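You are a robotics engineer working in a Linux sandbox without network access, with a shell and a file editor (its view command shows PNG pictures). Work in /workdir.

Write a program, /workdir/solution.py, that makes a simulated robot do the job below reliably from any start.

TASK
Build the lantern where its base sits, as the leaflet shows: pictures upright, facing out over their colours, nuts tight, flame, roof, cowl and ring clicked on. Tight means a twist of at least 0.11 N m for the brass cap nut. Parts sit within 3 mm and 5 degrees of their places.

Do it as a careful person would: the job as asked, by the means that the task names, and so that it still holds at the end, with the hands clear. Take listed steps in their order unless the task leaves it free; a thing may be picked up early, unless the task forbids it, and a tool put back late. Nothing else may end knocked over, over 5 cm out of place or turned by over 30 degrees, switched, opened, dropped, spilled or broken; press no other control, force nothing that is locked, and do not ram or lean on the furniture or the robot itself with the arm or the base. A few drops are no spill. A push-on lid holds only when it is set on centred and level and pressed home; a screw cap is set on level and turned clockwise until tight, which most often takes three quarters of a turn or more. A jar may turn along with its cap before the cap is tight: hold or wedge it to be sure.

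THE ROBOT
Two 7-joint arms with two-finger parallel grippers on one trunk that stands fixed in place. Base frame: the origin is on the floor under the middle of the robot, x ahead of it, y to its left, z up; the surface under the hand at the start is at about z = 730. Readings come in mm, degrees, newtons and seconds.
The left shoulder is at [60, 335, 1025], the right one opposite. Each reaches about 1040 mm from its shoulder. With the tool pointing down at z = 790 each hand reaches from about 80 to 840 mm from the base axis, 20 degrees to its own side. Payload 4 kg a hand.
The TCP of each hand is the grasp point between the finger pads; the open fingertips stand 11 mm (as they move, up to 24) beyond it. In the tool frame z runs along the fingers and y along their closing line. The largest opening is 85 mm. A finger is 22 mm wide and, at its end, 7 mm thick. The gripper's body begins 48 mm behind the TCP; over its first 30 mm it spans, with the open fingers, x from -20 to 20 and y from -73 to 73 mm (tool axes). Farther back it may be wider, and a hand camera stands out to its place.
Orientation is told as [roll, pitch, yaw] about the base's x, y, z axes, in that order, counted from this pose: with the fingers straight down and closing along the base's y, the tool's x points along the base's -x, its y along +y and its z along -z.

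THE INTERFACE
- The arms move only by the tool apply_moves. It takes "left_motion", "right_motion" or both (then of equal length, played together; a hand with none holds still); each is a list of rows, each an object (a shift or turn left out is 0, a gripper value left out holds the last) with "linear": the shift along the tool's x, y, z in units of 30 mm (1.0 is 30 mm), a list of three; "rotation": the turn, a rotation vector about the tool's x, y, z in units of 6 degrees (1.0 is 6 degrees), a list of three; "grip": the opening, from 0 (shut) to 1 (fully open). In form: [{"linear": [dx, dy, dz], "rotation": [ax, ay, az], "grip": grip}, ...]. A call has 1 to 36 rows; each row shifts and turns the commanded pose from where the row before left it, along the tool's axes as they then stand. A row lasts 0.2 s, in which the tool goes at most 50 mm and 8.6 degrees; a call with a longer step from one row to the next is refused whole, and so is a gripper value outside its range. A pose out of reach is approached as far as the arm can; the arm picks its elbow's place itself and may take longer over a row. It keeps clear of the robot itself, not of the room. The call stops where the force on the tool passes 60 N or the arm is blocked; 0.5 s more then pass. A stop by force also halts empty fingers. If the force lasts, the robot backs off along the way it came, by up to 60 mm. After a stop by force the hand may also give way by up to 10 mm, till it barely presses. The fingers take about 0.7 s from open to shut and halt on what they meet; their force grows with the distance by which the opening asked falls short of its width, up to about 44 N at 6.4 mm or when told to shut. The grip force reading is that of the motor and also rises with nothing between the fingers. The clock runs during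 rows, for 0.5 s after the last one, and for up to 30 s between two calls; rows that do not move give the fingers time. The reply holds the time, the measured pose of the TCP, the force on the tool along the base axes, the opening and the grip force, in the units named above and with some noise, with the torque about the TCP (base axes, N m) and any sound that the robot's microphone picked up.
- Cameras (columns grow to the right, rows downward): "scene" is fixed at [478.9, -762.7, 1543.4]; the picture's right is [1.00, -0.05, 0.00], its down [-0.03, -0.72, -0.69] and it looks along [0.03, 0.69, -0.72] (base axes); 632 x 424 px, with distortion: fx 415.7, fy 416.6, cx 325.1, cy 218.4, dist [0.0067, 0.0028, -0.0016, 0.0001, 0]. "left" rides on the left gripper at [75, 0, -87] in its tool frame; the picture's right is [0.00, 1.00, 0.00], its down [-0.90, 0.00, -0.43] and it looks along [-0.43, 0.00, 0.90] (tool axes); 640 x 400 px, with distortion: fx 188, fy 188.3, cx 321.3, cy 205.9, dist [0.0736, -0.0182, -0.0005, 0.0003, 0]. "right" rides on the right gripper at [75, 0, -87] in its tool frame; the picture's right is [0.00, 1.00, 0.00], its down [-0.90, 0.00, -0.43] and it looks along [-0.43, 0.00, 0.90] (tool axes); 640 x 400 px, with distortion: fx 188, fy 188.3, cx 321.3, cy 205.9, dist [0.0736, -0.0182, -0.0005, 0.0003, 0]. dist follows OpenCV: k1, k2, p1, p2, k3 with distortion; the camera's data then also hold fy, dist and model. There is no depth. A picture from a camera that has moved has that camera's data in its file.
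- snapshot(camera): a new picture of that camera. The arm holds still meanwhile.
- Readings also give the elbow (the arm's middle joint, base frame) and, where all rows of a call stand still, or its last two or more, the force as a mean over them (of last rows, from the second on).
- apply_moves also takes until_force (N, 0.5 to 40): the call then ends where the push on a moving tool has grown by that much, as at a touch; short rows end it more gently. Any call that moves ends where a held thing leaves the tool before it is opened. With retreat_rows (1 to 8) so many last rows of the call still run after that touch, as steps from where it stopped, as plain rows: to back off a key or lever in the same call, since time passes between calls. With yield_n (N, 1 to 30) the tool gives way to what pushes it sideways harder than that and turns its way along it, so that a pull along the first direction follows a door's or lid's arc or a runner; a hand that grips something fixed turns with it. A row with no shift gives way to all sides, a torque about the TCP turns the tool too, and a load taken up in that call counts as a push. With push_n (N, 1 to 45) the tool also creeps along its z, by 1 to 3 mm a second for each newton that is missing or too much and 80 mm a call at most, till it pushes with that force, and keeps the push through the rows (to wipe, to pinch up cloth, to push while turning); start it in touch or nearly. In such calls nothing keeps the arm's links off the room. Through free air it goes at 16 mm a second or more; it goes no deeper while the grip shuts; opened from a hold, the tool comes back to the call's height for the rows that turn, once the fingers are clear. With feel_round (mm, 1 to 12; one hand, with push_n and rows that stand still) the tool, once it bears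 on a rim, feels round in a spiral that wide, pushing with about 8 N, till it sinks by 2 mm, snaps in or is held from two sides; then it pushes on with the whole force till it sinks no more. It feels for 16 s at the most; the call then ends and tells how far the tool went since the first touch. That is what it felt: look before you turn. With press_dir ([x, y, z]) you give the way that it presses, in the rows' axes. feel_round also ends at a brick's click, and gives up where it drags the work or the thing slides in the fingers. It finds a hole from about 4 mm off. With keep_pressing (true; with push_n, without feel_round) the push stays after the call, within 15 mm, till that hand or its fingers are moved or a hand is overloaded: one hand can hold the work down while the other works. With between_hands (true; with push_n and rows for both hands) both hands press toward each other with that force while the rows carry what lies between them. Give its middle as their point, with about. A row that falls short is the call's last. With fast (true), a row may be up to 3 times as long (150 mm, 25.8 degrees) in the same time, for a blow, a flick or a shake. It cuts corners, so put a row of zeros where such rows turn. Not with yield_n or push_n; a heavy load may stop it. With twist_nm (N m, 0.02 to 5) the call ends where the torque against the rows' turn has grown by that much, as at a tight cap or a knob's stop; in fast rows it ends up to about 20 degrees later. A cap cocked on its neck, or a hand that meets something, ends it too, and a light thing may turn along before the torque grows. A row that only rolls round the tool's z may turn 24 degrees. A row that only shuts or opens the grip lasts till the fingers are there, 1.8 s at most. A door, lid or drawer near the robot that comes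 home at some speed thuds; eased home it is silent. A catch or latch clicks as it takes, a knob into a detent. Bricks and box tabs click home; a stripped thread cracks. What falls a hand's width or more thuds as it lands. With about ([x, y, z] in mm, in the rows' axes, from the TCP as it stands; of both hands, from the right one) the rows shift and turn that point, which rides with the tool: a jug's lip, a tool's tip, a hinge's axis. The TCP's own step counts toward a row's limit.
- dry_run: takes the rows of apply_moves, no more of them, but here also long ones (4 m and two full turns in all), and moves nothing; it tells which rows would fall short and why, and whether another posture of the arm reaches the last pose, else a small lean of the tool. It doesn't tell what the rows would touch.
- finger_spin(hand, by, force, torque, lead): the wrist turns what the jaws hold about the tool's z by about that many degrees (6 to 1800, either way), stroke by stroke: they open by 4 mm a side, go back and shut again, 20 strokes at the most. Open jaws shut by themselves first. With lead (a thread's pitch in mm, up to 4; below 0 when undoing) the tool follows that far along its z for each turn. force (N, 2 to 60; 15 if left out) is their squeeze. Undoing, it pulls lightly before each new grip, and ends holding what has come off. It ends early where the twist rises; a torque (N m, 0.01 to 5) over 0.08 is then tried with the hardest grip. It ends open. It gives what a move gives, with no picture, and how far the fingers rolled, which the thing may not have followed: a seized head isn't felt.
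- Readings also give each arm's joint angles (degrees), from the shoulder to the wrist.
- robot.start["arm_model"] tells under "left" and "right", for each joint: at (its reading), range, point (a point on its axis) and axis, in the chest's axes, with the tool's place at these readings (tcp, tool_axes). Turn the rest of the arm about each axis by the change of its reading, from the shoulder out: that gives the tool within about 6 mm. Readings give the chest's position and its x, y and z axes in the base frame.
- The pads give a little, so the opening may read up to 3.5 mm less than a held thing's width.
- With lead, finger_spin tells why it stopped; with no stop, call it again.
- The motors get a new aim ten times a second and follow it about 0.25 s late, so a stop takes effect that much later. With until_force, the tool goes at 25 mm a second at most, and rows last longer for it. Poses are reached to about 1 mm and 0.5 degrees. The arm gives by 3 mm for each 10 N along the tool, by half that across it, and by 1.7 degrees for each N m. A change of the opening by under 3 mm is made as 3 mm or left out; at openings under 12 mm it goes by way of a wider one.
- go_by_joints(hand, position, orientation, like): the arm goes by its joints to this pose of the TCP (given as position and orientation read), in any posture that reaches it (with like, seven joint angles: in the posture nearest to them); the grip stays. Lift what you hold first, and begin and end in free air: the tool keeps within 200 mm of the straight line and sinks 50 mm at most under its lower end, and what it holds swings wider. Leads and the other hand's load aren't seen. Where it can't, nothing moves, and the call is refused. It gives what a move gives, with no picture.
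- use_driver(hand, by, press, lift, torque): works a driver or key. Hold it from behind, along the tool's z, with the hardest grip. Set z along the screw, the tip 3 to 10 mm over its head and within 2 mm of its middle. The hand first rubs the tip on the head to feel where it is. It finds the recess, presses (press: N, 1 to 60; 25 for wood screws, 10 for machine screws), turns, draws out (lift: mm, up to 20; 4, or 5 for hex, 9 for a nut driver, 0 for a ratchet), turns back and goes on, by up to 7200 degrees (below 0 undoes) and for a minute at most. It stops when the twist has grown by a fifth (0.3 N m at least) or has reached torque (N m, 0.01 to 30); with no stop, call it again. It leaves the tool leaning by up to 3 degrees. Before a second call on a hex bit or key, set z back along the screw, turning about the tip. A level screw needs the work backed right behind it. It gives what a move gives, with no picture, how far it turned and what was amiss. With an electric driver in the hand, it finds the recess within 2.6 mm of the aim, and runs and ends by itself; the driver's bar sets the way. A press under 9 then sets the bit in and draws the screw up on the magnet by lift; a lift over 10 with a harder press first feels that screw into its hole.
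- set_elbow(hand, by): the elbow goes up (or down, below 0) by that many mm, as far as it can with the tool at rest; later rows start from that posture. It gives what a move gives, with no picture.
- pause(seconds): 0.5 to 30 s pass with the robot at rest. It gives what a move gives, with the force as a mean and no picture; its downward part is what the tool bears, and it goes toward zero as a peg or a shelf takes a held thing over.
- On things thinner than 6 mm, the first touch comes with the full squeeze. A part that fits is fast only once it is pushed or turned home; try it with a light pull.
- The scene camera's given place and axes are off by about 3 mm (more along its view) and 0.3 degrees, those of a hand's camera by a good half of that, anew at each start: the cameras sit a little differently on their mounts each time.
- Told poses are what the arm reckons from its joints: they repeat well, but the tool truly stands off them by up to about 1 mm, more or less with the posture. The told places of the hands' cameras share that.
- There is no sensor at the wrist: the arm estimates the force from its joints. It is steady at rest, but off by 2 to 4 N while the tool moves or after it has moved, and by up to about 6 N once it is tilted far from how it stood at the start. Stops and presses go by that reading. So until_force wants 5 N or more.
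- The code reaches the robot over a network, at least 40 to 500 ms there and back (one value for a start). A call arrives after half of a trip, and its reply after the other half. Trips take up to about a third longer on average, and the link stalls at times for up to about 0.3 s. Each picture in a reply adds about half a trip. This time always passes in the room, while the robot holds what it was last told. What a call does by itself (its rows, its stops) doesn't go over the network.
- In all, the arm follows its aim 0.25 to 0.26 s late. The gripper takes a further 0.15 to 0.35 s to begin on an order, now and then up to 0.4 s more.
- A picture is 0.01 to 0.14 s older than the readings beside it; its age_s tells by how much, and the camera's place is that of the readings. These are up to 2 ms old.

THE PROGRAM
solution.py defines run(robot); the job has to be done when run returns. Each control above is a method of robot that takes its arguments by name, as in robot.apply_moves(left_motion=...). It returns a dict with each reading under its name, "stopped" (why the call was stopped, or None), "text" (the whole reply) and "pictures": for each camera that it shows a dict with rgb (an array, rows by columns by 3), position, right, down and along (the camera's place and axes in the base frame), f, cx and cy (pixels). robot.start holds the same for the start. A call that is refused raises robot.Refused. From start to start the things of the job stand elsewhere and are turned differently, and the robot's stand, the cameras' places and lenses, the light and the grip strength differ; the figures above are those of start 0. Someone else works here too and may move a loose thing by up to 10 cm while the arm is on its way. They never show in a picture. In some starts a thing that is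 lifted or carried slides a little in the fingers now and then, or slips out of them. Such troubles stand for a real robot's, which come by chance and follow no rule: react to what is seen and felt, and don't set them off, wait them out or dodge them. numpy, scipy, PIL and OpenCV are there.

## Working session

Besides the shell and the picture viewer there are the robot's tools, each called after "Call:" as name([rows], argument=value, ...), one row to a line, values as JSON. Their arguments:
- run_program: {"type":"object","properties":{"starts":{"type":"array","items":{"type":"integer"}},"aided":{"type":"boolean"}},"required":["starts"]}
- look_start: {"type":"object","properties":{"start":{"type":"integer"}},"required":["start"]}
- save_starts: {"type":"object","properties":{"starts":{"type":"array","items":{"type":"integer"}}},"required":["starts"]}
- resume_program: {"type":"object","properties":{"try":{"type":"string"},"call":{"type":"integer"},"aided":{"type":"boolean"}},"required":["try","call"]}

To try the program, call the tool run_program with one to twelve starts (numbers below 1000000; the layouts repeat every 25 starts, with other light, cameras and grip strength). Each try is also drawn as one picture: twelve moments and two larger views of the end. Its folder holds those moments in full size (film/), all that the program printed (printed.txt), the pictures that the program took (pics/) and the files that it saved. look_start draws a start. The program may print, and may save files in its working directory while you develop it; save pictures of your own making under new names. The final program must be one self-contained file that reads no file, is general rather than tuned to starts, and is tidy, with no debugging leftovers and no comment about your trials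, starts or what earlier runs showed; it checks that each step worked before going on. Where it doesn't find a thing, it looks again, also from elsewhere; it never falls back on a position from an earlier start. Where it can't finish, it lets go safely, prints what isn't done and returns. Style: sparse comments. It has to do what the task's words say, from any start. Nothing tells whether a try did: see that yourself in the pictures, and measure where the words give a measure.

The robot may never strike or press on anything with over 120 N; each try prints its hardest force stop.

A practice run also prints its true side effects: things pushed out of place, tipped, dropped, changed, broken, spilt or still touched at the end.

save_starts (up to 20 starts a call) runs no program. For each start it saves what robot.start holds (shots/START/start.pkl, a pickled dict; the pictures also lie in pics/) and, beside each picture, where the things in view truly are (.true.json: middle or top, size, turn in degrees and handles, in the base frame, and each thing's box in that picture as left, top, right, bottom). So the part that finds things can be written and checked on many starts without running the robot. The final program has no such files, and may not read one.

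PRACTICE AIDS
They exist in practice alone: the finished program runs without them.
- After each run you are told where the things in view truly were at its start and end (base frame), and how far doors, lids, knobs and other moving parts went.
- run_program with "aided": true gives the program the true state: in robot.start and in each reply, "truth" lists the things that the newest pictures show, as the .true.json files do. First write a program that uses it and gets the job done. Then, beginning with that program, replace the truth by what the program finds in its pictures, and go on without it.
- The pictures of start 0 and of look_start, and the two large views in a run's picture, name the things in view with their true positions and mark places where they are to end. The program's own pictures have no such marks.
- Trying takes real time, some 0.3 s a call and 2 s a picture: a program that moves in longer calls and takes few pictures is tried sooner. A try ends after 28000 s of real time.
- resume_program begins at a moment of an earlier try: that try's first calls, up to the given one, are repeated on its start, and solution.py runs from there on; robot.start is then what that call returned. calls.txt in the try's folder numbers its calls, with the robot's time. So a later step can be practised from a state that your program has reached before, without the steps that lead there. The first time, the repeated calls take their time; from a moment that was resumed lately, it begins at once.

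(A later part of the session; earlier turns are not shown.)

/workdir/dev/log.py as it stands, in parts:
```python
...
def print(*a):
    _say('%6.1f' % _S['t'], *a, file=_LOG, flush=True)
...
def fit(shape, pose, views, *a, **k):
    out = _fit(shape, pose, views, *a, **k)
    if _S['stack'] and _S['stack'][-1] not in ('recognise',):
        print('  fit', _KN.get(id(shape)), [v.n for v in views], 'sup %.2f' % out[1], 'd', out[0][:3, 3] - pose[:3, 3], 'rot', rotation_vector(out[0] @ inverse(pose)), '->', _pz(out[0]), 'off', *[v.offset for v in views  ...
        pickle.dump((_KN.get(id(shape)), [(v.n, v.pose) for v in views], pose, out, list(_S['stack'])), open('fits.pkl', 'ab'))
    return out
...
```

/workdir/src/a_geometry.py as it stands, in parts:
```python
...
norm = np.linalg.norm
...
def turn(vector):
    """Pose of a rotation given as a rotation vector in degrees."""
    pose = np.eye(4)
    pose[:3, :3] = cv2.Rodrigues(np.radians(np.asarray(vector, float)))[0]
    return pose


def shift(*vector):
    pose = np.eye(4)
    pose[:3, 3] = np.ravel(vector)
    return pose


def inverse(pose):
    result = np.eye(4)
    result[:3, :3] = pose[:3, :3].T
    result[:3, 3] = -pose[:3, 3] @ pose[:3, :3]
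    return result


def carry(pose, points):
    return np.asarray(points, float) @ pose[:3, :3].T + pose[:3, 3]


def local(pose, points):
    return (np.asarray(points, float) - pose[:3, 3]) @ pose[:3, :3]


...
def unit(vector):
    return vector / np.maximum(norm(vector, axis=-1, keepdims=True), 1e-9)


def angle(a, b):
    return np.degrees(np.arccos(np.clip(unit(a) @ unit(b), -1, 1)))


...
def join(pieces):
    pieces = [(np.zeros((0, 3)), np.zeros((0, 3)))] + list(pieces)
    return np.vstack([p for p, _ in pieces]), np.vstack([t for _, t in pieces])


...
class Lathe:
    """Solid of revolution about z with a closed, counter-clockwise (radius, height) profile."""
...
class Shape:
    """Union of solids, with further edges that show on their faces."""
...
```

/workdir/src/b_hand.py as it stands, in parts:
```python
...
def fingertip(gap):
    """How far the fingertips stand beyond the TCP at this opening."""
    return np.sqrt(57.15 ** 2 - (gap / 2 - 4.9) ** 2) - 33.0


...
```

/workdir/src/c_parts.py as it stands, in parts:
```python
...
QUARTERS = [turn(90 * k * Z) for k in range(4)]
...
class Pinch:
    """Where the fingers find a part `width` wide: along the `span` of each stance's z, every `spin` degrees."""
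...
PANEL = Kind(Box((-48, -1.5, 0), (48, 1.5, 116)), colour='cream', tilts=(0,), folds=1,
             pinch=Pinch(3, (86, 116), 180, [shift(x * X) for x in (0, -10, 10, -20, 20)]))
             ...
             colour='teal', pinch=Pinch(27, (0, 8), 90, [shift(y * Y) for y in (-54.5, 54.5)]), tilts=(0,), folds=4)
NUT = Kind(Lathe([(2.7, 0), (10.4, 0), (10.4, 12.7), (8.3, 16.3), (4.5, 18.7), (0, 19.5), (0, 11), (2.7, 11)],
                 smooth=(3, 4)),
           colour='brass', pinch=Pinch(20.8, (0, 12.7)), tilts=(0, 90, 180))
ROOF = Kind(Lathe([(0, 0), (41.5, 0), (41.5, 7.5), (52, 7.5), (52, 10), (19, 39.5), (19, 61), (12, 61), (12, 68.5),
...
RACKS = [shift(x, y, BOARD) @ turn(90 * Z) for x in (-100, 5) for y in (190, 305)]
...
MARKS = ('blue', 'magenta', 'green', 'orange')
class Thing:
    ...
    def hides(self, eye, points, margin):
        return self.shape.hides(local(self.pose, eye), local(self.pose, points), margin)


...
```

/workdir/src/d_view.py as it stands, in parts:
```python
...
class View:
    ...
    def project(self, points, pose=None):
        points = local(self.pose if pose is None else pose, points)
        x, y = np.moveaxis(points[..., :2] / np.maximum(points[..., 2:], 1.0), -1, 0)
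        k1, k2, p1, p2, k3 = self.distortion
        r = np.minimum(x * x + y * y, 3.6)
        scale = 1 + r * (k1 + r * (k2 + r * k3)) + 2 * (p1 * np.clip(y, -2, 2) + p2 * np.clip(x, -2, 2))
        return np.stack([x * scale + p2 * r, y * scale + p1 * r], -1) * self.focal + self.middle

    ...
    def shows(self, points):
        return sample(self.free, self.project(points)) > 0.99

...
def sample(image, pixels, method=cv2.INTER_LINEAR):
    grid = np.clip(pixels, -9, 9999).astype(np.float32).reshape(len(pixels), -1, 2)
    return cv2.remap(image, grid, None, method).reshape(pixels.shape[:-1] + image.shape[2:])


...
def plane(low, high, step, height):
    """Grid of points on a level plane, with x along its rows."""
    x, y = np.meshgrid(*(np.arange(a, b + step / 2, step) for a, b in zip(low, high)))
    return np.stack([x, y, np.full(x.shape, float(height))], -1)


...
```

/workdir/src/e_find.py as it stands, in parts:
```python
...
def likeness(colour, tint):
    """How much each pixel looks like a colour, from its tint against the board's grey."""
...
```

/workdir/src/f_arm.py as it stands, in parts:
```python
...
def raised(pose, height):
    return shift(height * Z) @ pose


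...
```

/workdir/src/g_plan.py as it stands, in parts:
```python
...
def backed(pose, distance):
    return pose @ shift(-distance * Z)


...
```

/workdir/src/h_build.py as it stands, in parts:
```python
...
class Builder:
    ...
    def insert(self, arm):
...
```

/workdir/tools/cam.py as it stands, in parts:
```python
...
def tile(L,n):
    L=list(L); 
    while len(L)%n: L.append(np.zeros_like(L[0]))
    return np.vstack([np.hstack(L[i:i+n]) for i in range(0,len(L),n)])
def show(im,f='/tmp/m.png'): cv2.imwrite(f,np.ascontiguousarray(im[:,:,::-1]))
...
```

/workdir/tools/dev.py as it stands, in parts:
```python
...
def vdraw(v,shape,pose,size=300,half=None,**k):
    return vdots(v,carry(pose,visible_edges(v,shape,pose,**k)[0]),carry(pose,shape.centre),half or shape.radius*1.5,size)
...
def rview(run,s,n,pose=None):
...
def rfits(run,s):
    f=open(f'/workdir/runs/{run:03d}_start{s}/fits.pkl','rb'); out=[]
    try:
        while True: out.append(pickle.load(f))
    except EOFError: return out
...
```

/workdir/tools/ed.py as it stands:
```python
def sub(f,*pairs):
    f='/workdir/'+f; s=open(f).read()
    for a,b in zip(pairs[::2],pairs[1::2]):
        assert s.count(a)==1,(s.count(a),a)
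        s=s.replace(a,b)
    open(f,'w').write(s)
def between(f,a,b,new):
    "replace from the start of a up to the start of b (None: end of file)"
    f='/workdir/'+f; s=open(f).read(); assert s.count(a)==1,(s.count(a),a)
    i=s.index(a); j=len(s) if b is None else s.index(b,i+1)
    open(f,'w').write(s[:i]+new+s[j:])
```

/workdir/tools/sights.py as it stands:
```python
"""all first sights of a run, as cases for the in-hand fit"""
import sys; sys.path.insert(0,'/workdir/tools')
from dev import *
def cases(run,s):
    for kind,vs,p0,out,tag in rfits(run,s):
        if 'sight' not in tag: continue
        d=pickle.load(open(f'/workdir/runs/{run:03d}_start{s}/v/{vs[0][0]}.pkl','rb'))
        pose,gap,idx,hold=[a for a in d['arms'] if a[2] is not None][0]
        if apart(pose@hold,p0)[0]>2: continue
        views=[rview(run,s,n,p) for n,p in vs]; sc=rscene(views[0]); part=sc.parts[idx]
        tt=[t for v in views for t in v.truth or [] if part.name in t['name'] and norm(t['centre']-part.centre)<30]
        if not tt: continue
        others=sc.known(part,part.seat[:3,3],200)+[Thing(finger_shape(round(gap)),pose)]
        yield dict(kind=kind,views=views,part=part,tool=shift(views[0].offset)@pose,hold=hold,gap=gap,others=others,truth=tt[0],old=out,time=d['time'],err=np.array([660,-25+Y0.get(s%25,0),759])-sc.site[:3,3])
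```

View /tmp/m.png

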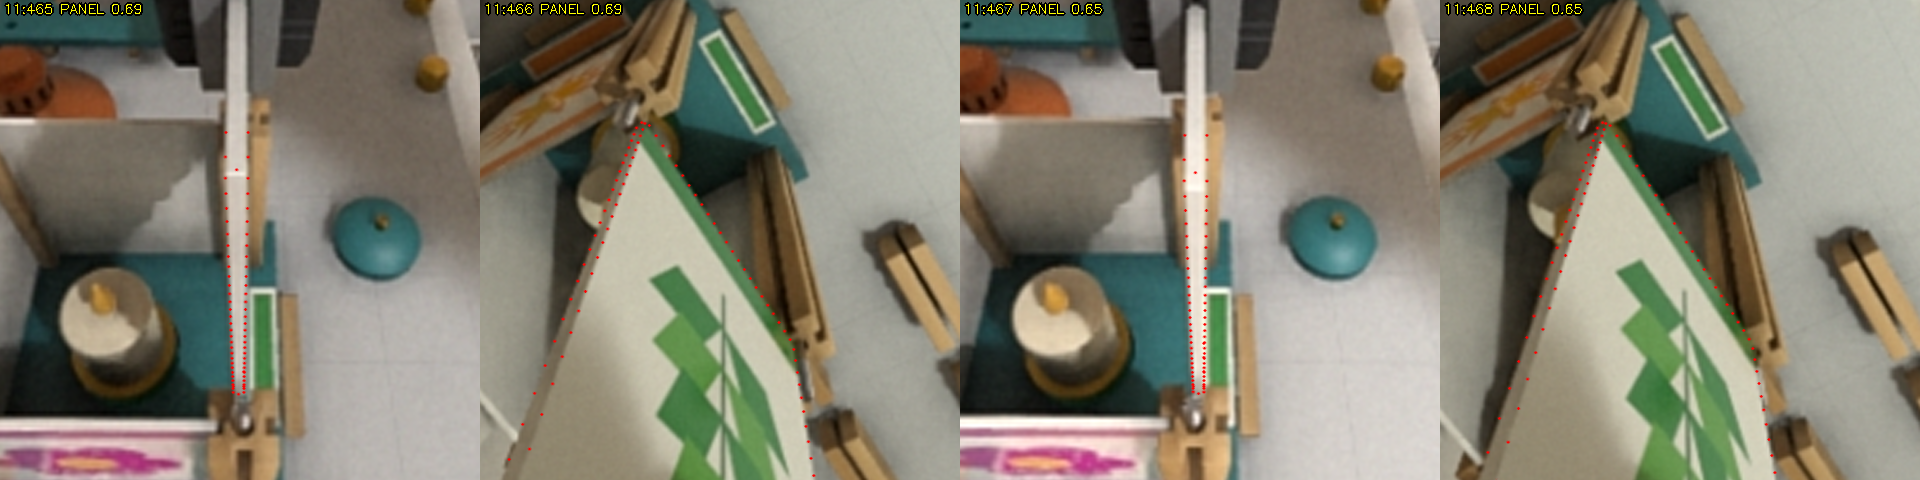

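```bash
cd /workdir && cat > /tmp/a.py <<'E'
import sys; sys.path.insert(0,'/workdir/tools')
from sights import *
import time
cv2.setNumThreads(1); np.set_printoptions(precision=1)
for s in map(int,sys.argv[1:]):
    seen={}
    for c in cases(13,s):
        part=c['part']; K=part.shape; key=(c['kind'],tuple(np.round(part.seat[:3,3])))
        seen[key]=seen.get(key,0)+1
        if seen[key]>2: continue
        tool=c['tool']; pads=backed(tool,10-fingertip(c['gap'])); y=tool[:3,1]; x=unit(np.cross(y,Z)); pads[:3,:3]=np.c_[x,y,np.cross(x,y)]
        p0=tool@c['hold']; t0=time.time()
        def e(p): return '%s t%.1f'%(c['truth']['centre']-c['err']-carry(p,K.centre),angle(p[:3,2],Z))
        firm=fit(K,p0,c['views'],(0.7,0.3,0.2,.15,.15,.15),3,pads,c['others']); t1=time.time()
        R=[(fit(K,raised(pads@turn(t*Y)@inverse(pads)@p0,-d),c['views'],(2,0.3,3,.2,3,.3),4,pads,c['others']),d,t) for d in range(0,21,5) for t in (-8,-4,0,4,8)]
        R.sort(key=lambda r:-r[0][1]); (p,sup),d,t=R[0]
        print(s,int(c['time']),c['kind'][:5],len(c['views']),'T',c['truth']['tilt'],'old %.2f'%c['old'][1],e(c['old'][0]),'| firm %.2f'%firm[1],e(firm[0]),'| slid %.2f'%sup,(d,t),e(p),'cpu %.1f'%(time.time()-t1),flush=True)
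E
(OMP_NUM_THREADS=1 python /tmp/a.py 0 2 > /tmp/o1 & OMP_NUM_THREADS=1 python /tmp/a.py 11 8 > /tmp/o2; wait); cat /tmp/o1 /tmp/o2 | sed -E 's/  +/ /g; s/\[ /[/g; s/ \]/]/g'
```

```text
0 178 CUP 1 T 1 old 0.63 [0.4 -0.3 -0.2] t1.4 | firm 0.55 [-0.1 -0.4 -0.7] t0.2 | slid 0.63 (0, 0) [0.5 -0.3 -0.1] t1.4 cpu 0.5
0 230 BODY 1 T 1 old 0.60 [0. 0.4 0.] t0.4 | firm 0.50 [-0.7 0.2 -1.] t0.1 | slid 0.62 (0, 4) [0.1 0.4 0.2] t0.2 cpu 0.5
0 352 BATTE 1 T 1 old 0.58 [-0.1 -1. 0.3] t4.4 | firm 0.58 [-0.1 -0.3 -0.7] t0.3 | slid 0.65 (5, -4) [-0.4 1. 1.6] t0.3 cpu 0.5
0 455 FLAME 2 T 0 old 0.64 [0.8 -0.7 -0.3] t0.6 | firm 0.64 [0.8 -0.8 -0.4] t0.3 | slid 0.66 (0, 4) [0.8 -0.7 -0.3] t0.7 cpu 1.0
0 2828 POST 2 T 0 old 0.45 [1.3 -0.2 -0.2] t0.4 | firm 0.45 [1.2 -0.3 0.3] t0.4 | slid 0.45 (0, 0) [1.3 -0.2 -0.4] t0.4 cpu 0.7
0 2889 POST 2 T 0 old 0.52 [1.8 -0.8 -0.6] t0.6 | firm 0.49 [2. -1.2 0.2] t0.3 | slid 0.52 (0, 0) [1.7 -0.7 -0.6] t0.6 cpu 0.7
0 2946 POST 2 T 6 old 0.18 [6.6 3.4 -17.4] t1.1 | firm 0.13 [5.8 3.5 -18.9] t1.1 | slid 0.29 (15, 4) [0.6 3.3 -6.1] t2.6 cpu 0.5
0 2971 POST 2 T 7 old 0.17 [7.7 5.5 -19.2] t0.6 | firm 0.14 [7. 5.5 -19.6] t0.1 | slid 0.23 (5, 8) [0.8 5.2 -14.6] t8.5 cpu 0.5
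0 3362 PANEL 2 T 0 old 0.50 [0.9 -0. -1.] t0.8 | firm 0.43 [1. -0.1 0.4] t0.5 | slid 0.61 (0, 4) [-0.2 -0.1 -0.9] t0.6 cpu 0.5
0 3422 PANEL 2 T 0 old 0.58 [-0.4 -0. 1.1] t0.2 | firm 0.57 [-0.4 -0.1 0.9] t0.1 | slid 0.58 (0, 0) [-0.5 -0. 1.1] t0.1 cpu 0.5
0 3436 PANEL 2 T 0 old 0.63 [0.2 1. -0.] t0.5 | firm 0.61 [0.1 1. 0.6] t0.5 | slid 0.63 (0, 0) [0.2 1. -0.2] t0.5 cpu 0.6
0 3494 PANEL 2 T 0 old 0.62 [0.1 -0.4 -0.8] t0.8 | firm 0.56 [0.4 -0.8 -0.3] t0.6 | slid 0.61 (0, 0) [0.1 -0.5 -0.8] t0.8 cpu 0.4
0 3508 PANEL 2 T 0 old 0.65 [0.2 0.1 -1.] t0.2 | firm 0.62 [0.3 0.1 -0.7] t0.0 | slid 0.65 (0, 0) [0.2 0.1 -1.] t0.2 cpu 0.5
0 3573 PANEL 2 T 0 old 0.61 [-0.5 -0. 0.8] t0.3 | firm 0.60 [-0.5 0.1 0.4] t0.3 | slid 0.62 (5, 0) [-0.7 -0.2 1.6] t0.2 cpu 0.6
0 3624 FRAME 2 T 0 old 0.49 [0.9 0. 0.1] t0.4 | firm 0.45 [0.9 0. 0.2] t0.1 | slid 0.49 (0, 0) [0.9 0. 0.1] t0.4 cpu 0.9
0 3693 NUT 2 T 1 old 0.51 [-0. -0.8 -0.6] t1.9 | firm 0.44 [-0.1 -1. -1.1] t0.0 | slid 0.51 (0, 0) [-0. -0.8 -0.6] t1.9 cpu 0.6
0 3906 NUT 2 T 0 old 0.40 [0.5 0.1 -1.9] t1.9 | firm 0.37 [0.5 -0. -2.] t0.2 | slid 0.40 (0, 0) [0.5 0.1 -1.9] t1.9 cpu 0.6
2 186 CUP 2 T 1 old 0.57 [-0.3 -0.2 -0.3] t0.3 | firm 0.52 [-0.3 0.2 -1.1] t0.5 | slid 0.57 (0, 0) [-0.3 -0.3 -0.2] t0.3 cpu 0.8
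2 243 BODY 1 T 0 old 0.71 [-0.1 0.5 -0.6] t0.1 | firm 0.70 [-0.1 0.5 -0.6] t0.1 | slid 0.71 (5, 0) [-0.1 0.6 -0.4] t0.1 cpu 0.4
2 310 BATTE 2 T 0 old 0.46 [0.3 -0.2 -0.5] t2.4 | firm 0.44 [0.6 0.5 -0.9] t0.2 | slid 0.51 (5, -4) [1.1 1.2 1.3] t0.7 cpu 0.8
2 411 FLAME 2 T 0 old 0.60 [0.3 0.2 -0.1] t0.8 | firm 0.59 [0.3 0.1 0.] t0.2 | slid 0.61 (0, 4) [0.4 0.1 -0.1] t0.9 cpu 0.8
2 1954 POST 2 T 0 old 0.56 [0.5 0.1 -0.2] t0.1 | firm 0.54 [0.4 0. 0.2] t0.0 | slid 0.56 (0, 0) [0.5 0.1 -0.2] t0.1 cpu 0.5
2 2006 POST 2 T 0 old 0.51 [0.9 -0.2 -0.1] t0.2 | firm 0.50 [0.7 -0.2 0.] t0.2 | slid 0.51 (0, 0) [0.8 -0.2 -0.2] t0.2 cpu 0.5
2 2073 POST 2 T 0 old 0.52 [0.1 0.2 -1.4] t0.5 | firm 0.47 [0.3 -0.3 -0.5] t0.4 | slid 0.52 (0, 0) [0. 0.2 -1.5] t0.5 cpu 0.6
2 2127 POST 2 T 0 old 0.65 [1.1 -0.2 0.1] t0.3 | firm 0.64 [1.2 -0.2 0.5] t0.2 | slid 0.65 (0, 0) [1.1 -0.2 0.1] t0.3 cpu 0.5
2 2182 PANEL 2 T 1 old 0.65 [0.6 -0.3 0.] t0.9 | firm 0.57 [0.5 -0.4 0.8] t0.5 | slid 0.66 (0, 4) [0.5 -0.4 0.1] t1.1 cpu 0.5
2 2234 PANEL 2 T 0 old 0.78 [0.3 0.5 -0.4] t0.4 | firm 0.77 [0.4 0.6 -0.6] t0.3 | slid 0.78 (0, 0) [0.3 0.5 -0.4] t0.4 cpu 0.6
2 2289 PANEL 2 T 0 old 0.63 [1. -0.7 -0.3] t0.2 | firm 0.66 [1.5 -1.1 0.3] t0.3 | slid 0.63 (0, 0) [0.9 -0.7 -0.3] t0.2 cpu 0.5
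2 2300 PANEL 2 T 0 old 0.63 [0.6 -0.2 -0.2] t0.5 | firm 0.63 [0.6 -0.2 -0.4] t0.5 | slid 0.64 (0, 0) [0.6 -0.3 -0.1] t0.5 cpu 0.5
2 2348 PANEL 2 T 0 old 0.73 [0.2 -0.4 0.5] t0.3 | firm 0.71 [0.2 -0.4 -0.4] t0.1 | slid 0.73 (0, 0) [0.2 -0.4 0.6] t0.3 cpu 0.6
2 2397 FRAME 2 T 0 old 0.67 [0.8 -0.3 -0.7] t0.1 | firm 0.63 [0.8 -0.2 -0.6] t0.2 | slid 0.67 (0, 0) [0.8 -0.3 -0.7] t0.1 cpu 0.9
2 2460 NUT 2 T 0 old 0.45 [0.1 0.4 -2.9] t0.8 | firm 0.37 [0.5 0.7 -1.2] t0.3 | slid 0.48 (0, 8) [0.5 0.5 -2.8] t6.3 cpu 0.6
2 2480 NUT 2 T 0 old 0.47 [0.4 -0.6 -2.9] t3.7 | firm 0.45 [0.2 -0.7 -2.8] t0.1 | slid 0.50 (0, 4) [0.5 -0.5 -2.8] t6.4 cpu 0.6
2 2734 NUT 2 T 2 old 0.41 [0.1 -0.9 -0.2] t1.6 | firm 0.26 [-0. -1.1 -1.5] t0.1 | slid 0.41 (0, -4) [0.1 -0.9 -0.2] t1.0 cpu 0.5
2 2833 NUT 2 T 0 old 0.49 [-1.3 0.3 -3.1] t1.2 | firm 0.45 [-0.1 0. -1.2] t0.2 | slid 0.53 (0, -4) [-1.5 0.3 -3.6] t2.5 cpu 0.5
11 153 CUP 1 T 1 old 0.64 [0. -0.5 0.2] t1.0 | firm 0.60 [-0.5 -0.7 -0.5] t0.4 | slid 0.65 (0, -4) [0.2 -0.4 0.4] t1.3 cpu 0.5
11 205 BODY 1 T 0 old 0.65 [-0. 0.1 -0.3] t0.7 | firm 0.61 [-0.1 -0.3 -0.8] t0.3 | slid 0.67 (0, 8) [-0. 0.1 -0.2] t0.5 cpu 0.5
11 270 BATTE 2 T 1 old 0.58 [-0.7 -0.2 1.1] t2.0 | firm 0.52 [-0.5 -0.6 0.6] t0.4 | slid 0.58 (5, 4) [-0.7 -0.3 1.1] t2.2 cpu 1.0
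11 379 FLAME 2 T 0 old 0.53 [0.4 -0.2 -0.1] t2.7 | firm 0.47 [-0.2 -0.7 -0.5] t0.2 | slid 0.53 (0, 4) [0.5 -0.1 0.] t2.9 cpu 1.0
11 2693 POST 2 T 0 old 0.44 [1.2 0.8 -0.8] t0.5 | firm 0.42 [0.9 0.7 -0.1] t0.1 | slid 0.44 (0, 0) [1.2 0.8 -0.9] t0.5 cpu 0.7
11 2744 POST 2 T 1 old 0.48 [0.5 0.8 -1.] t0.5 | firm 0.48 [0.3 0.8 -0.3] t0.2 | slid 0.47 (0, 0) [0.4 0.8 -1.4] t0.4 cpu 0.6
11 2796 POST 2 T 0 old 0.57 [0.8 -0.5 -0.3] t0.2 | firm 0.55 [0.8 -0.5 0.2] t0.1 | slid 0.57 (0, 0) [0.8 -0.5 -0.3] t0.2 cpu 0.6
11 2853 POST 2 T 0 old 0.54 [1.3 0.8 -1.6] t0.3 | firm 0.47 [1.2 0.8 0.1] t0.2 | slid 0.54 (0, 0) [1.3 0.8 -1.7] t0.2 cpu 0.5
11 2912 PANEL 2 T 0 old 0.61 [0.7 0.2 -0.8] t0.5 | firm 0.54 [0.7 0.1 0.5] t0.4 | slid 0.61 (0, 0) [0.7 0.3 -1.1] t0.5 cpu 0.5
11 2961 PANEL 2 T 0 old 0.78 [0.6 -0.1 -0.1] t0.2 | firm 0.78 [0.6 -0.1 -0.] t0.2 | slid 0.78 (0, 0) [0.6 -0.1 -0.2] t0.2 cpu 0.5
11 2974 PANEL 2 T 1 old 0.81 [1.7 0.8 -0.3] t0.7 | firm 0.80 [1.8 0.8 -0.9] t0.7 | slid 0.81 (0, 0) [1.7 0.8 -0.2] t0.7 cpu 0.6
11 3022 PANEL 2 T 0 old 0.66 [0.7 0. -0.4] t0.3 | firm 0.65 [0.8 -0.1 -0.3] t0.3 | slid 0.66 (0, 0) [0.6 0. -0.4] t0.3 cpu 0.4
11 3073 PANEL 2 T 0 old 0.69 [0.8 0.7 -0.5] t0.2 | firm 0.64 [0.8 0.6 0.6] t0.1 | slid 0.70 (0, -4) [0.9 0.8 -1.1] t0.2 cpu 0.5
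11 3098 PANEL 2 T 0 old 0.65 [1.6 2. -3.9] t0.4 | firm 0.61 [1.5 1.9 -4.2] t0.2 | slid 0.65 (0, 0) [1.6 2. -3.8] t0.4 cpu 0.5
11 3925 FRAME 2 T 0 old 0.62 [0.8 -0.1 0.1] t0.2 | firm 0.60 [0.8 -0.1 -0.] t0.2 | slid 0.62 (0, 0) [0.8 -0.1 0.1] t0.2 cpu 0.9
11 3998 NUT 2 T 1 old 0.47 [0.4 0.5 -0.5] t0.4 | firm 0.44 [0.4 0.5 -0.7] t0.2 | slid 0.47 (0, 0) [0.4 0.5 -0.5] t0.4 cpu 0.6
11 4107 NUT 2 T 0 old 0.39 [-0.1 0.1 0.2] t1.2 | firm 0.33 [-0.3 -0.2 -0.9] t0.2 | slid 0.40 (0, -8) [-0.1 0.3 0.5] t5.4 cpu 0.5
11 4197 NUT 2 T 0 old 0.44 [-0. 0.1 -0.3] t0.8 | firm 0.39 [-0.2 -0.7 -1.3] t0.3 | slid 0.45 (0, -4) [-0.1 0.4 -0.1] t1.9 cpu 0.6
11 4284 NUT 2 T 0 old 0.47 [0.6 -0.5 -0.6] t0.4 | firm 0.46 [0.6 -0.7 -0.3] t0.2 | slid 0.48 (0, -4) [0.6 -0.5 -0.6] t1.6 cpu 0.5
11 4393 ROOF 2 T 0 old 0.57 [-0.9 0.1 0.1] t0.3 | firm 0.57 [-0.9 0. -0.] t0.2 | slid 0.57 (0, 0) [-0.9 0.1 0.1] t0.2 cpu 1.0
8 171 CUP 1 T 0 old 0.69 [0.3 -0.4 -0.] t0.8 | firm 0.65 [-0. -0.5 -0.4] t0.1 | slid 0.69 (0, 0) [0.3 -0.4 0.] t0.9 cpu 0.4
8 266 BODY 1 T 0 old 0.64 [0.2 -0.3 -0.6] t0.4 | firm 0.63 [-0. -0.3 -0.9] t0.4 | slid 0.65 (0, 4) [0. -0.3 -0.7] t0.4 cpu 0.4
8 341 BATTE 2 T 1 old 0.46 [-0.6 -0.5 0.7] t1.9 | firm 0.46 [-0.5 -0.3 0.] t0.1 | slid 0.51 (5, -4) [-1.3 0.4 2.5] t1.5 cpu 0.8
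8 449 FLAME 2 T 0 old 0.56 [0.4 0.2 -1.2] t1.1 | firm 0.51 [0.3 0.2 -1.] t0.1 | slid 0.56 (0, -4) [0.4 0.3 -1.2] t0.9 cpu 0.8
8 1667 POST 2 T 0 old 0.54 [0.7 0.7 0.2] t0.1 | firm 0.53 [0.7 0.7 0.7] t0.1 | slid 0.54 (0, 0) [0.7 0.7 0.1] t0.1 cpu 0.5
8 1724 POST 2 T 0 old 0.46 [-0.1 0.6 -0.3] t0.5 | firm 0.44 [-0.3 0.6 0.2] t0.4 | slid 0.46 (0, 0) [-0.1 0.6 -0.4] t0.5 cpu 0.6
8 1780 POST 2 T 0 old 0.51 [0.1 0.2 -0.2] t0.2 | firm 0.51 [0. 0.1 0.5] t0.3 | slid 0.51 (0, -4) [0.1 0.2 -0.3] t0.2 cpu 0.5
8 1840 POST 2 T 0 old 0.52 [-0.2 1.2 -2.2] t0.4 | firm 0.45 [-0. 1.3 0.1] t0.3 | slid 0.52 (0, 0) [-0.2 1.2 -2.4] t0.5 cpu 0.5
8 1919 PANEL 2 T 0 old 0.54 [-0.8 0.5 -1.4] t0.3 | firm 0.44 [-0.9 0.5 0.5] t0.2 | slid 0.54 (0, 4) [-0.8 0.6 -1.6] t0.4 cpu 0.5
8 1932 PANEL 2 T 0 old 0.59 [-0.8 1.2 -2.1] t0.3 | firm 0.58 [-0.8 1. -1.4] t0.1 | slid 0.59 (0, 0) [-0.8 1.2 -2.2] t0.3 cpu 0.5
8 2886 PANEL 2 T 0 old 0.62 [-0.2 0.1 -0.2] t0.2 | firm 0.60 [-0.2 0.1 0.3] t0.1 | slid 0.62 (0, 4) [-0.2 0.1 -0.2] t0.2 cpu 0.5
8 2902 PANEL 2 T 0 old 0.61 [-0.4 0.1 -0.6] t0.4 | firm 0.61 [-0.4 0.1 -0.6] t0.4 | slid 0.61 (0, 0) [-0.4 0.1 -0.6] t0.4 cpu 0.5
8 2960 PANEL 2 T 0 old 0.73 [-0.6 -0.2 -1.2] t0.2 | firm 0.70 [-0.6 -0.3 -0.6] t0.2 | slid 0.73 (0, 0) [-0.5 -0.2 -1.2] t0.2 cpu 0.5
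8 3014 FRAME 2 T 0 old 0.55 [-0.8 0.2 0.2] t0.4 | firm 0.53 [-0.8 0.3 0.4] t0.2 | slid 0.55 (0, 0) [-0.8 0.2 0.2] t0.4 cpu 0.9
8 3210 NUT 2 T 0 old 0.44 [-0.7 -0.9 -1.8] t0.6 | firm 0.40 [-0.6 -0.8 -1.3] t0.3 | slid 0.45 (0, 8) [-0.4 -0.8 -2.1] t8.6 cpu 0.5
8 3355 NUT 2 T 1 old 0.41 [-0.9 -0.7 -2.5] t2.3 | firm 0.33 [-1.8 -0.2 -3.4] t0.4 | slid 0.46 (0, -4) [-1. -0.7 -2.8] t3.5 cpu 0.5
8 3456 NUT 2 T 2 old 0.54 [-0.2 1.2 -2.7] t0.8 | firm 0.54 [-0.2 1.3 -2.8] t0.4 | slid 0.59 (0, 4) [-0.2 1.1 -2.6] t1.2 cpu 0.6
```

```bash
cd /workdir && cat > /tmp/a.py <<'E'
import sys; sys.path.insert(0,'/workdir/tools')
from sights import *
L=[]
for s,ts in [(2,(2460,2833)),(11,(3998,)),(0,(2946,))]:
    for c in cases(13,s):
        if int(c['time']) in ts:
            K=c['part'].shape; p=c['old'][0]
            if K is NUT: p=shift(c['truth']['centre']-c['err'])@shift(-K.centre); p[:2,3]=c['old'][0][:2,3]
            L+=[vdraw(v,K,p,400,K.radius*(1.8 if K is NUT else 1.5),others=c['others']) for v in c['views']]
show(tile(L,4))
E
python /tmp/a.py
```

```text
(no output)
```

View /tmp/m.png

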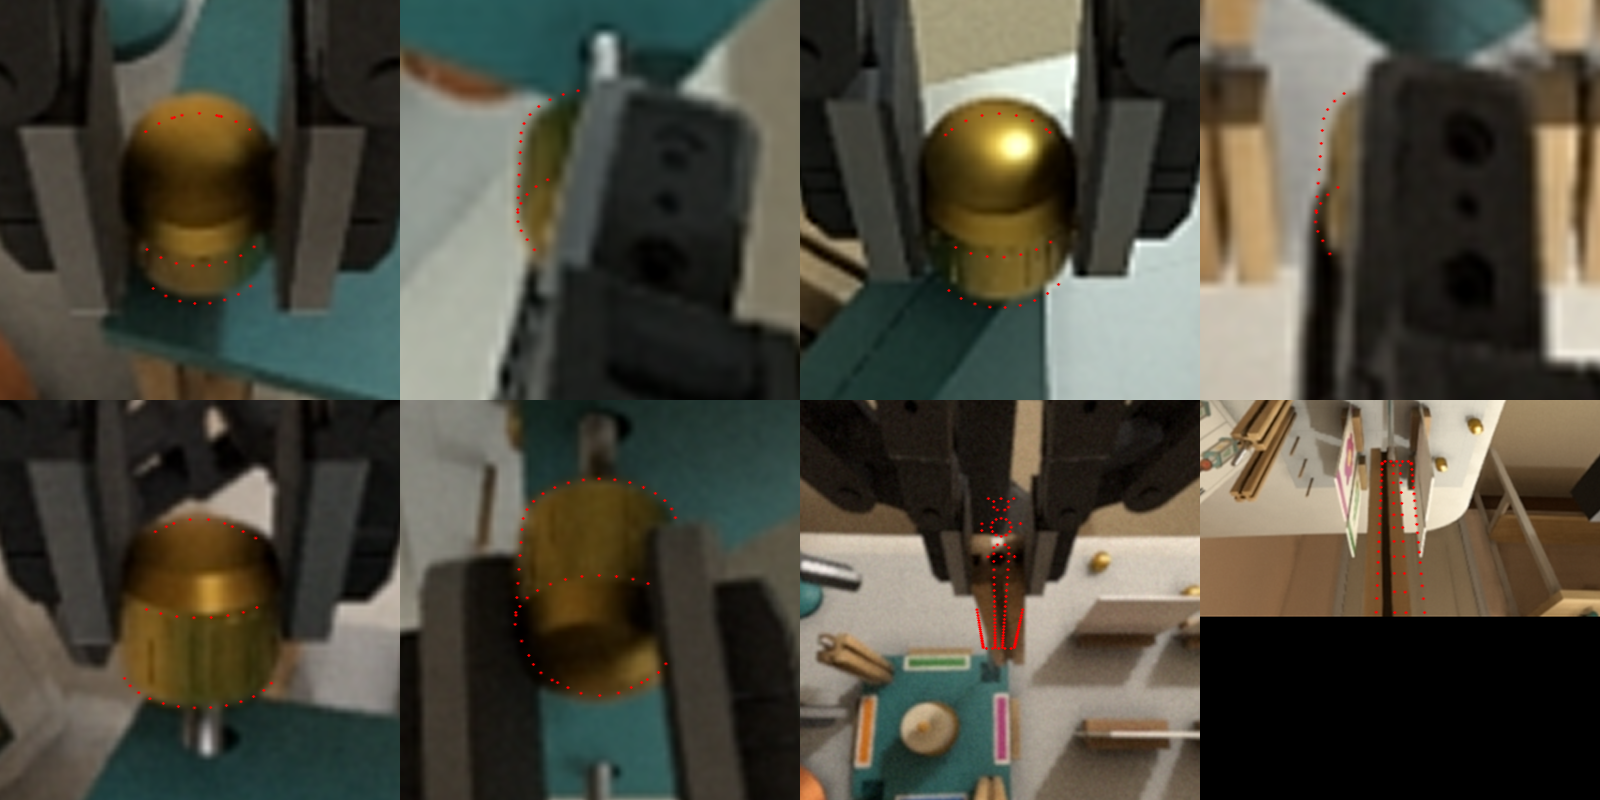

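```bash
cd /workdir && cat > /tmp/a.py <<'E'
import sys; sys.path.insert(0,'/workdir/tools')
from dev import *
cases=[]
for s in (0,2,8,11,23):
    for kind,vs,p0,(pose,sup),tag in rfits(13,s):
        if kind=='NUT' and tag[-2:]==['locate','recognise'] and sup>0.55 and len(vs)==3:
            V=[rview(13,s,m) for m,_ in vs]
            tt=[t for v in V for t in v.truth or [] if 'nut' in t['name'] and norm(t['centre']-carry(pose,NUT.centre))<5]
            if tt and all(vs[0][0]!=c[3] for c in cases): cases.append([V,pose,tt[0],vs[0][0]])
print(len(cases),cases[0][2])
def mk(r,h,r2,h2,c,rd,hd):
    dome=[(rd*np.cos(a),c+hd*np.sin(a)) for a in np.radians([35,60])]
    return Shape(Lathe([(2.7,0),(r,0),(r,h),(r2,h2)]+dome+[(0,c+hd),(0,11),(2.7,11)],smooth=(4,5)))
def f2(sh,p,vs): return fit(sh,p,vs,(2,2,2,3,3,3),1.5)
def ev(p,upd=False):
    sh=mk(*p); tot=0
    for c in cases:
        best=f2(sh,c[1],c[0]); tot+=best[1]
        if upd: c[1]=best[0]
    return tot/len(cases)
print('old',np.mean([f2(NUT,c[1],c[0])[1] for c in cases]))
p=np.array([10.4,12.3,9,14,14,9.3,6.5]); b=ev(p,True); print(b)
for it in range(3):
    for i in (0,1,2,3,5,6):
        for d in (0.4,-0.4):
            while True:
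                q=p.copy(); q[i]+=d/(1+(it>0)); e=ev(q)
                if e>b: b,p=e,q
                else: break
    b=ev(p,True); print(p,b)
L=[]
for vs,pose,t,_ in cases:
    print(pose[:3,3],'tilt %.0f'%angle(pose[:3,2],Z),t['centre'],t['tilt'])
    L+=[vdraw(v,mk(*p),pose,260) for v in vs[:2]]
show(tile(L[:4]+L[-8:],6))
E
python /tmp/a.py
```

```text
16 {'name': 'brass cap nut', 'centre': [473.0, 157.0, 749.0], 'size': [21.0, 21.0, 20.0], 'yaw': 22.0, 'tilt': 0, 'foot_top_z': [739.0, 758.0]}
old 0.512167389880157
0.4521354695202454
[10.4 12.3 10.2 12.8 14.  10.1  5.7] 0.531221036178775
[10.4 12.9 10.4 13.  14.  10.5  5.5] 0.5603833310267617
[10.4 12.9 10.4 13.  14.  10.5  5.5] 0.5590202930099657
[472.48 156.83 739.69] tilt 1 [473.0, 157.0, 749.0] 0
[ 647.74 -159.69  739.91] tilt 1 [648.0, -160.0, 749.0] 0
[514.61 255.92 739.78] tilt 0 [515.0, 256.0, 749.0] 0
[485.52  -2.45 739.27] tilt 1 [486.0, -2.0, 749.0] 0
[456.68  72.45 740.88] tilt 88 [447.0, 69.0, 740.0] 87
[523.98 232.45 739.87] tilt 1 [524.0, 233.0, 749.0] 0
[479.55 -14.84 739.15] tilt 1 [480.0, -15.0, 749.0] 0
[477.46 116.49 740.72] tilt 0 [478.0, 116.0, 749.0] 0
[ 446.3  -117.36  739.79] tilt 86 [437.0, -118.0, 740.0] 87
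[479.05 172.12 739.79] tilt 1 [479.0, 172.0, 749.0] 0
[ 472.77 -220.7   740.16] tilt 1 [472.0, -221.0, 749.0] 0
[ 468.5  -298.83  740.13] tilt 0 [468.0, -299.0, 749.0] 0
[740.06  90.26 738.65] tilt 1 [740.0, 91.0, 749.0] 0
[ 554.41 -238.88  739.4 ] tilt 2 [555.0, -239.0, 749.0] 0
[ 482.75 -306.62  740.01] tilt 0 [483.0, -307.0, 749.0] 0
[487.69 -14.04 739.96] tilt 0 [488.0, -14.0, 749.0] 0
```

View /tmp/m.png

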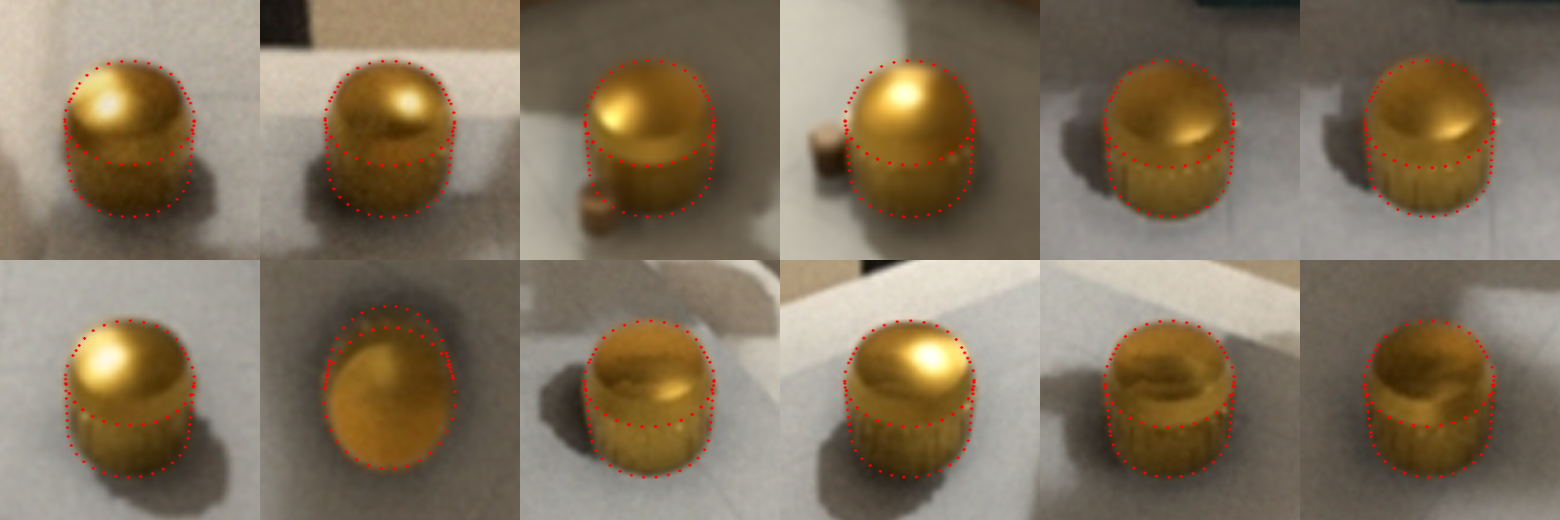

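```bash
cd /workdir && python - <<'E'
import sys; sys.path.insert(0,'tools')
from ed import *
sub('src/c_parts.py',"(10.4, 12.7), (8.3, 16.3), (4.5, 18.7), (0, 19.5), (0, 11)","(10.4, 13.2), (8.7, 17.3), (5.2, 19.1), (0, 19.7), (0, 11)","Pinch(20.8, (0, 12.7))","Pinch(20.8, (0, 13))")
E
cat > /tmp/a.py <<'E'
import sys; sys.path.insert(0,'/workdir/tools')
from dev import *
L=[]
for s in (0,2,8,11,23):
    V=[rview(13,s,n) for n in range(3,21)]; site=V[0].d['site']
    screens=[Thing(PANEL,r) for r in RACKS]; face=carry(turn(90*X),plane((-42,24),(42,112),4,-1.8).reshape(-1,3))
    print('start',s,[v.arm.grey for v in (V[0],V[-1])])
    for index,rack in enumerate(RACKS):
        row=[]
        for flip in QUARTERS[::2]:
            pts,tints=carry(site@rack@flip,face),[np.zeros((200,3))]; best=(0,None)
            for v in V:
                eye,flat=local(site,v.eye),local(site,pts); c=unit(local(rack@flip,eye)-PANEL.centre)[1]
                if c>0.2:
                    shown=v.shows(pts)&~np.any([sc.hides(eye,flat,-0.1) for sc in screens],0)
                    tints.append(sample(v.tint,v.project(pts))[shown]-v.arm.grey)
                    if shown.sum()*c>best[0]: best=(shown.sum()*c,v)
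            T=np.vstack(tints); row.append('n%4d '%(len(T)-200)+' '.join('%.3f'%likeness(m,T).mean() for m in MARKS))
            if index==1 and best[1] is not None:
                g=carry(site@rack@flip@turn(90*X),plane((-55,-5),(55,125),0.8,-1.8)); L.append(np.clip(sample(best[1].rgb,best[1].project(g)),0,255).astype(np.uint8)[::-1])
        print('  rack',index,' | '.join(row))
show(tile(L,10))
E
python /tmp/a.py
```

```text
start 0 [array([0.07, 0.12, 4.67], dtype=float32), array([0.04, 0.1 , 4.88], dtype=float32)]
  rack 0 n 822 0.000 0.000 0.000 0.075 | n1936 0.000 0.000 0.000 0.000
  rack 1 n 671 0.032 0.000 0.000 0.000 | n1994 0.000 0.000 0.000 0.000
  rack 2 n1163 0.001 0.330 0.000 0.003 | n 927 0.000 0.000 0.000 0.000
  rack 3 n1012 0.000 0.000 0.208 0.000 | n 542 0.000 0.000 0.000 0.000
start 2 [array([-0.05,  0.07,  4.8 ], dtype=float32), array([0.01, 0.06, 4.79], dtype=float32)]
  rack 0 n 837 0.000 0.000 0.000 0.091 | n1958 0.000 0.000 0.000 0.000
  rack 1 n 600 0.033 0.000 0.000 0.000 | n1968 0.000 0.000 0.000 0.000
  rack 2 n1153 0.001 0.351 0.000 0.004 | n 966 0.000 0.000 0.000 0.000
  rack 3 n1008 0.000 0.000 0.214 0.000 | n 502 0.000 0.000 0.000 0.000
start 8 [array([-0.01,  0.04,  4.71], dtype=float32), array([0.01, 0.04, 4.86], dtype=float32)]
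  rack 0 n 827 0.000 0.000 0.000 0.086 | n1928 0.000 0.000 0.000 0.000
  rack 1 n 558 0.013 0.000 0.000 0.000 | n2453 0.000 0.000 0.000 0.000
  rack 2 n1125 0.000 0.331 0.000 0.007 | n 968 0.000 0.000 0.000 0.000
  rack 3 n1000 0.000 0.000 0.194 0.000 | n 480 0.000 0.000 0.000 0.000
start 11 [array([0.03, 0.06, 4.69], dtype=float32), array([0.  , 0.07, 4.74], dtype=float32)]
  rack 0 n 816 0.000 0.000 0.000 0.100 | n1917 0.000 0.000 0.000 0.000
  rack 1 n 617 0.027 0.000 0.000 0.000 | n1995 0.000 0.000 0.000 0.000
  rack 2 n1128 0.000 0.341 0.000 0.005 | n 972 0.000 0.000 0.000 0.000
  rack 3 n1010 0.000 0.000 0.214 0.000 | n 504 0.000 0.000 0.000 0.000
start 23 [array([0.  , 0.08, 4.62], dtype=float32), array([0.02, 0.06, 4.92], dtype=float32)]
  rack 0 n 820 0.000 0.000 0.000 0.092 | n1915 0.000 0.000 0.000 0.000
  rack 1 n 555 0.015 0.000 0.000 0.000 | n1956 0.000 0.000 0.000 0.000
  rack 2 n1126 0.000 0.339 0.000 0.009 | n 945 0.000 0.000 0.000 0.000
  rack 3 n1008 0.000 0.000 0.222 0.000 | n 516 0.000 0.000 0.000 0.000
```

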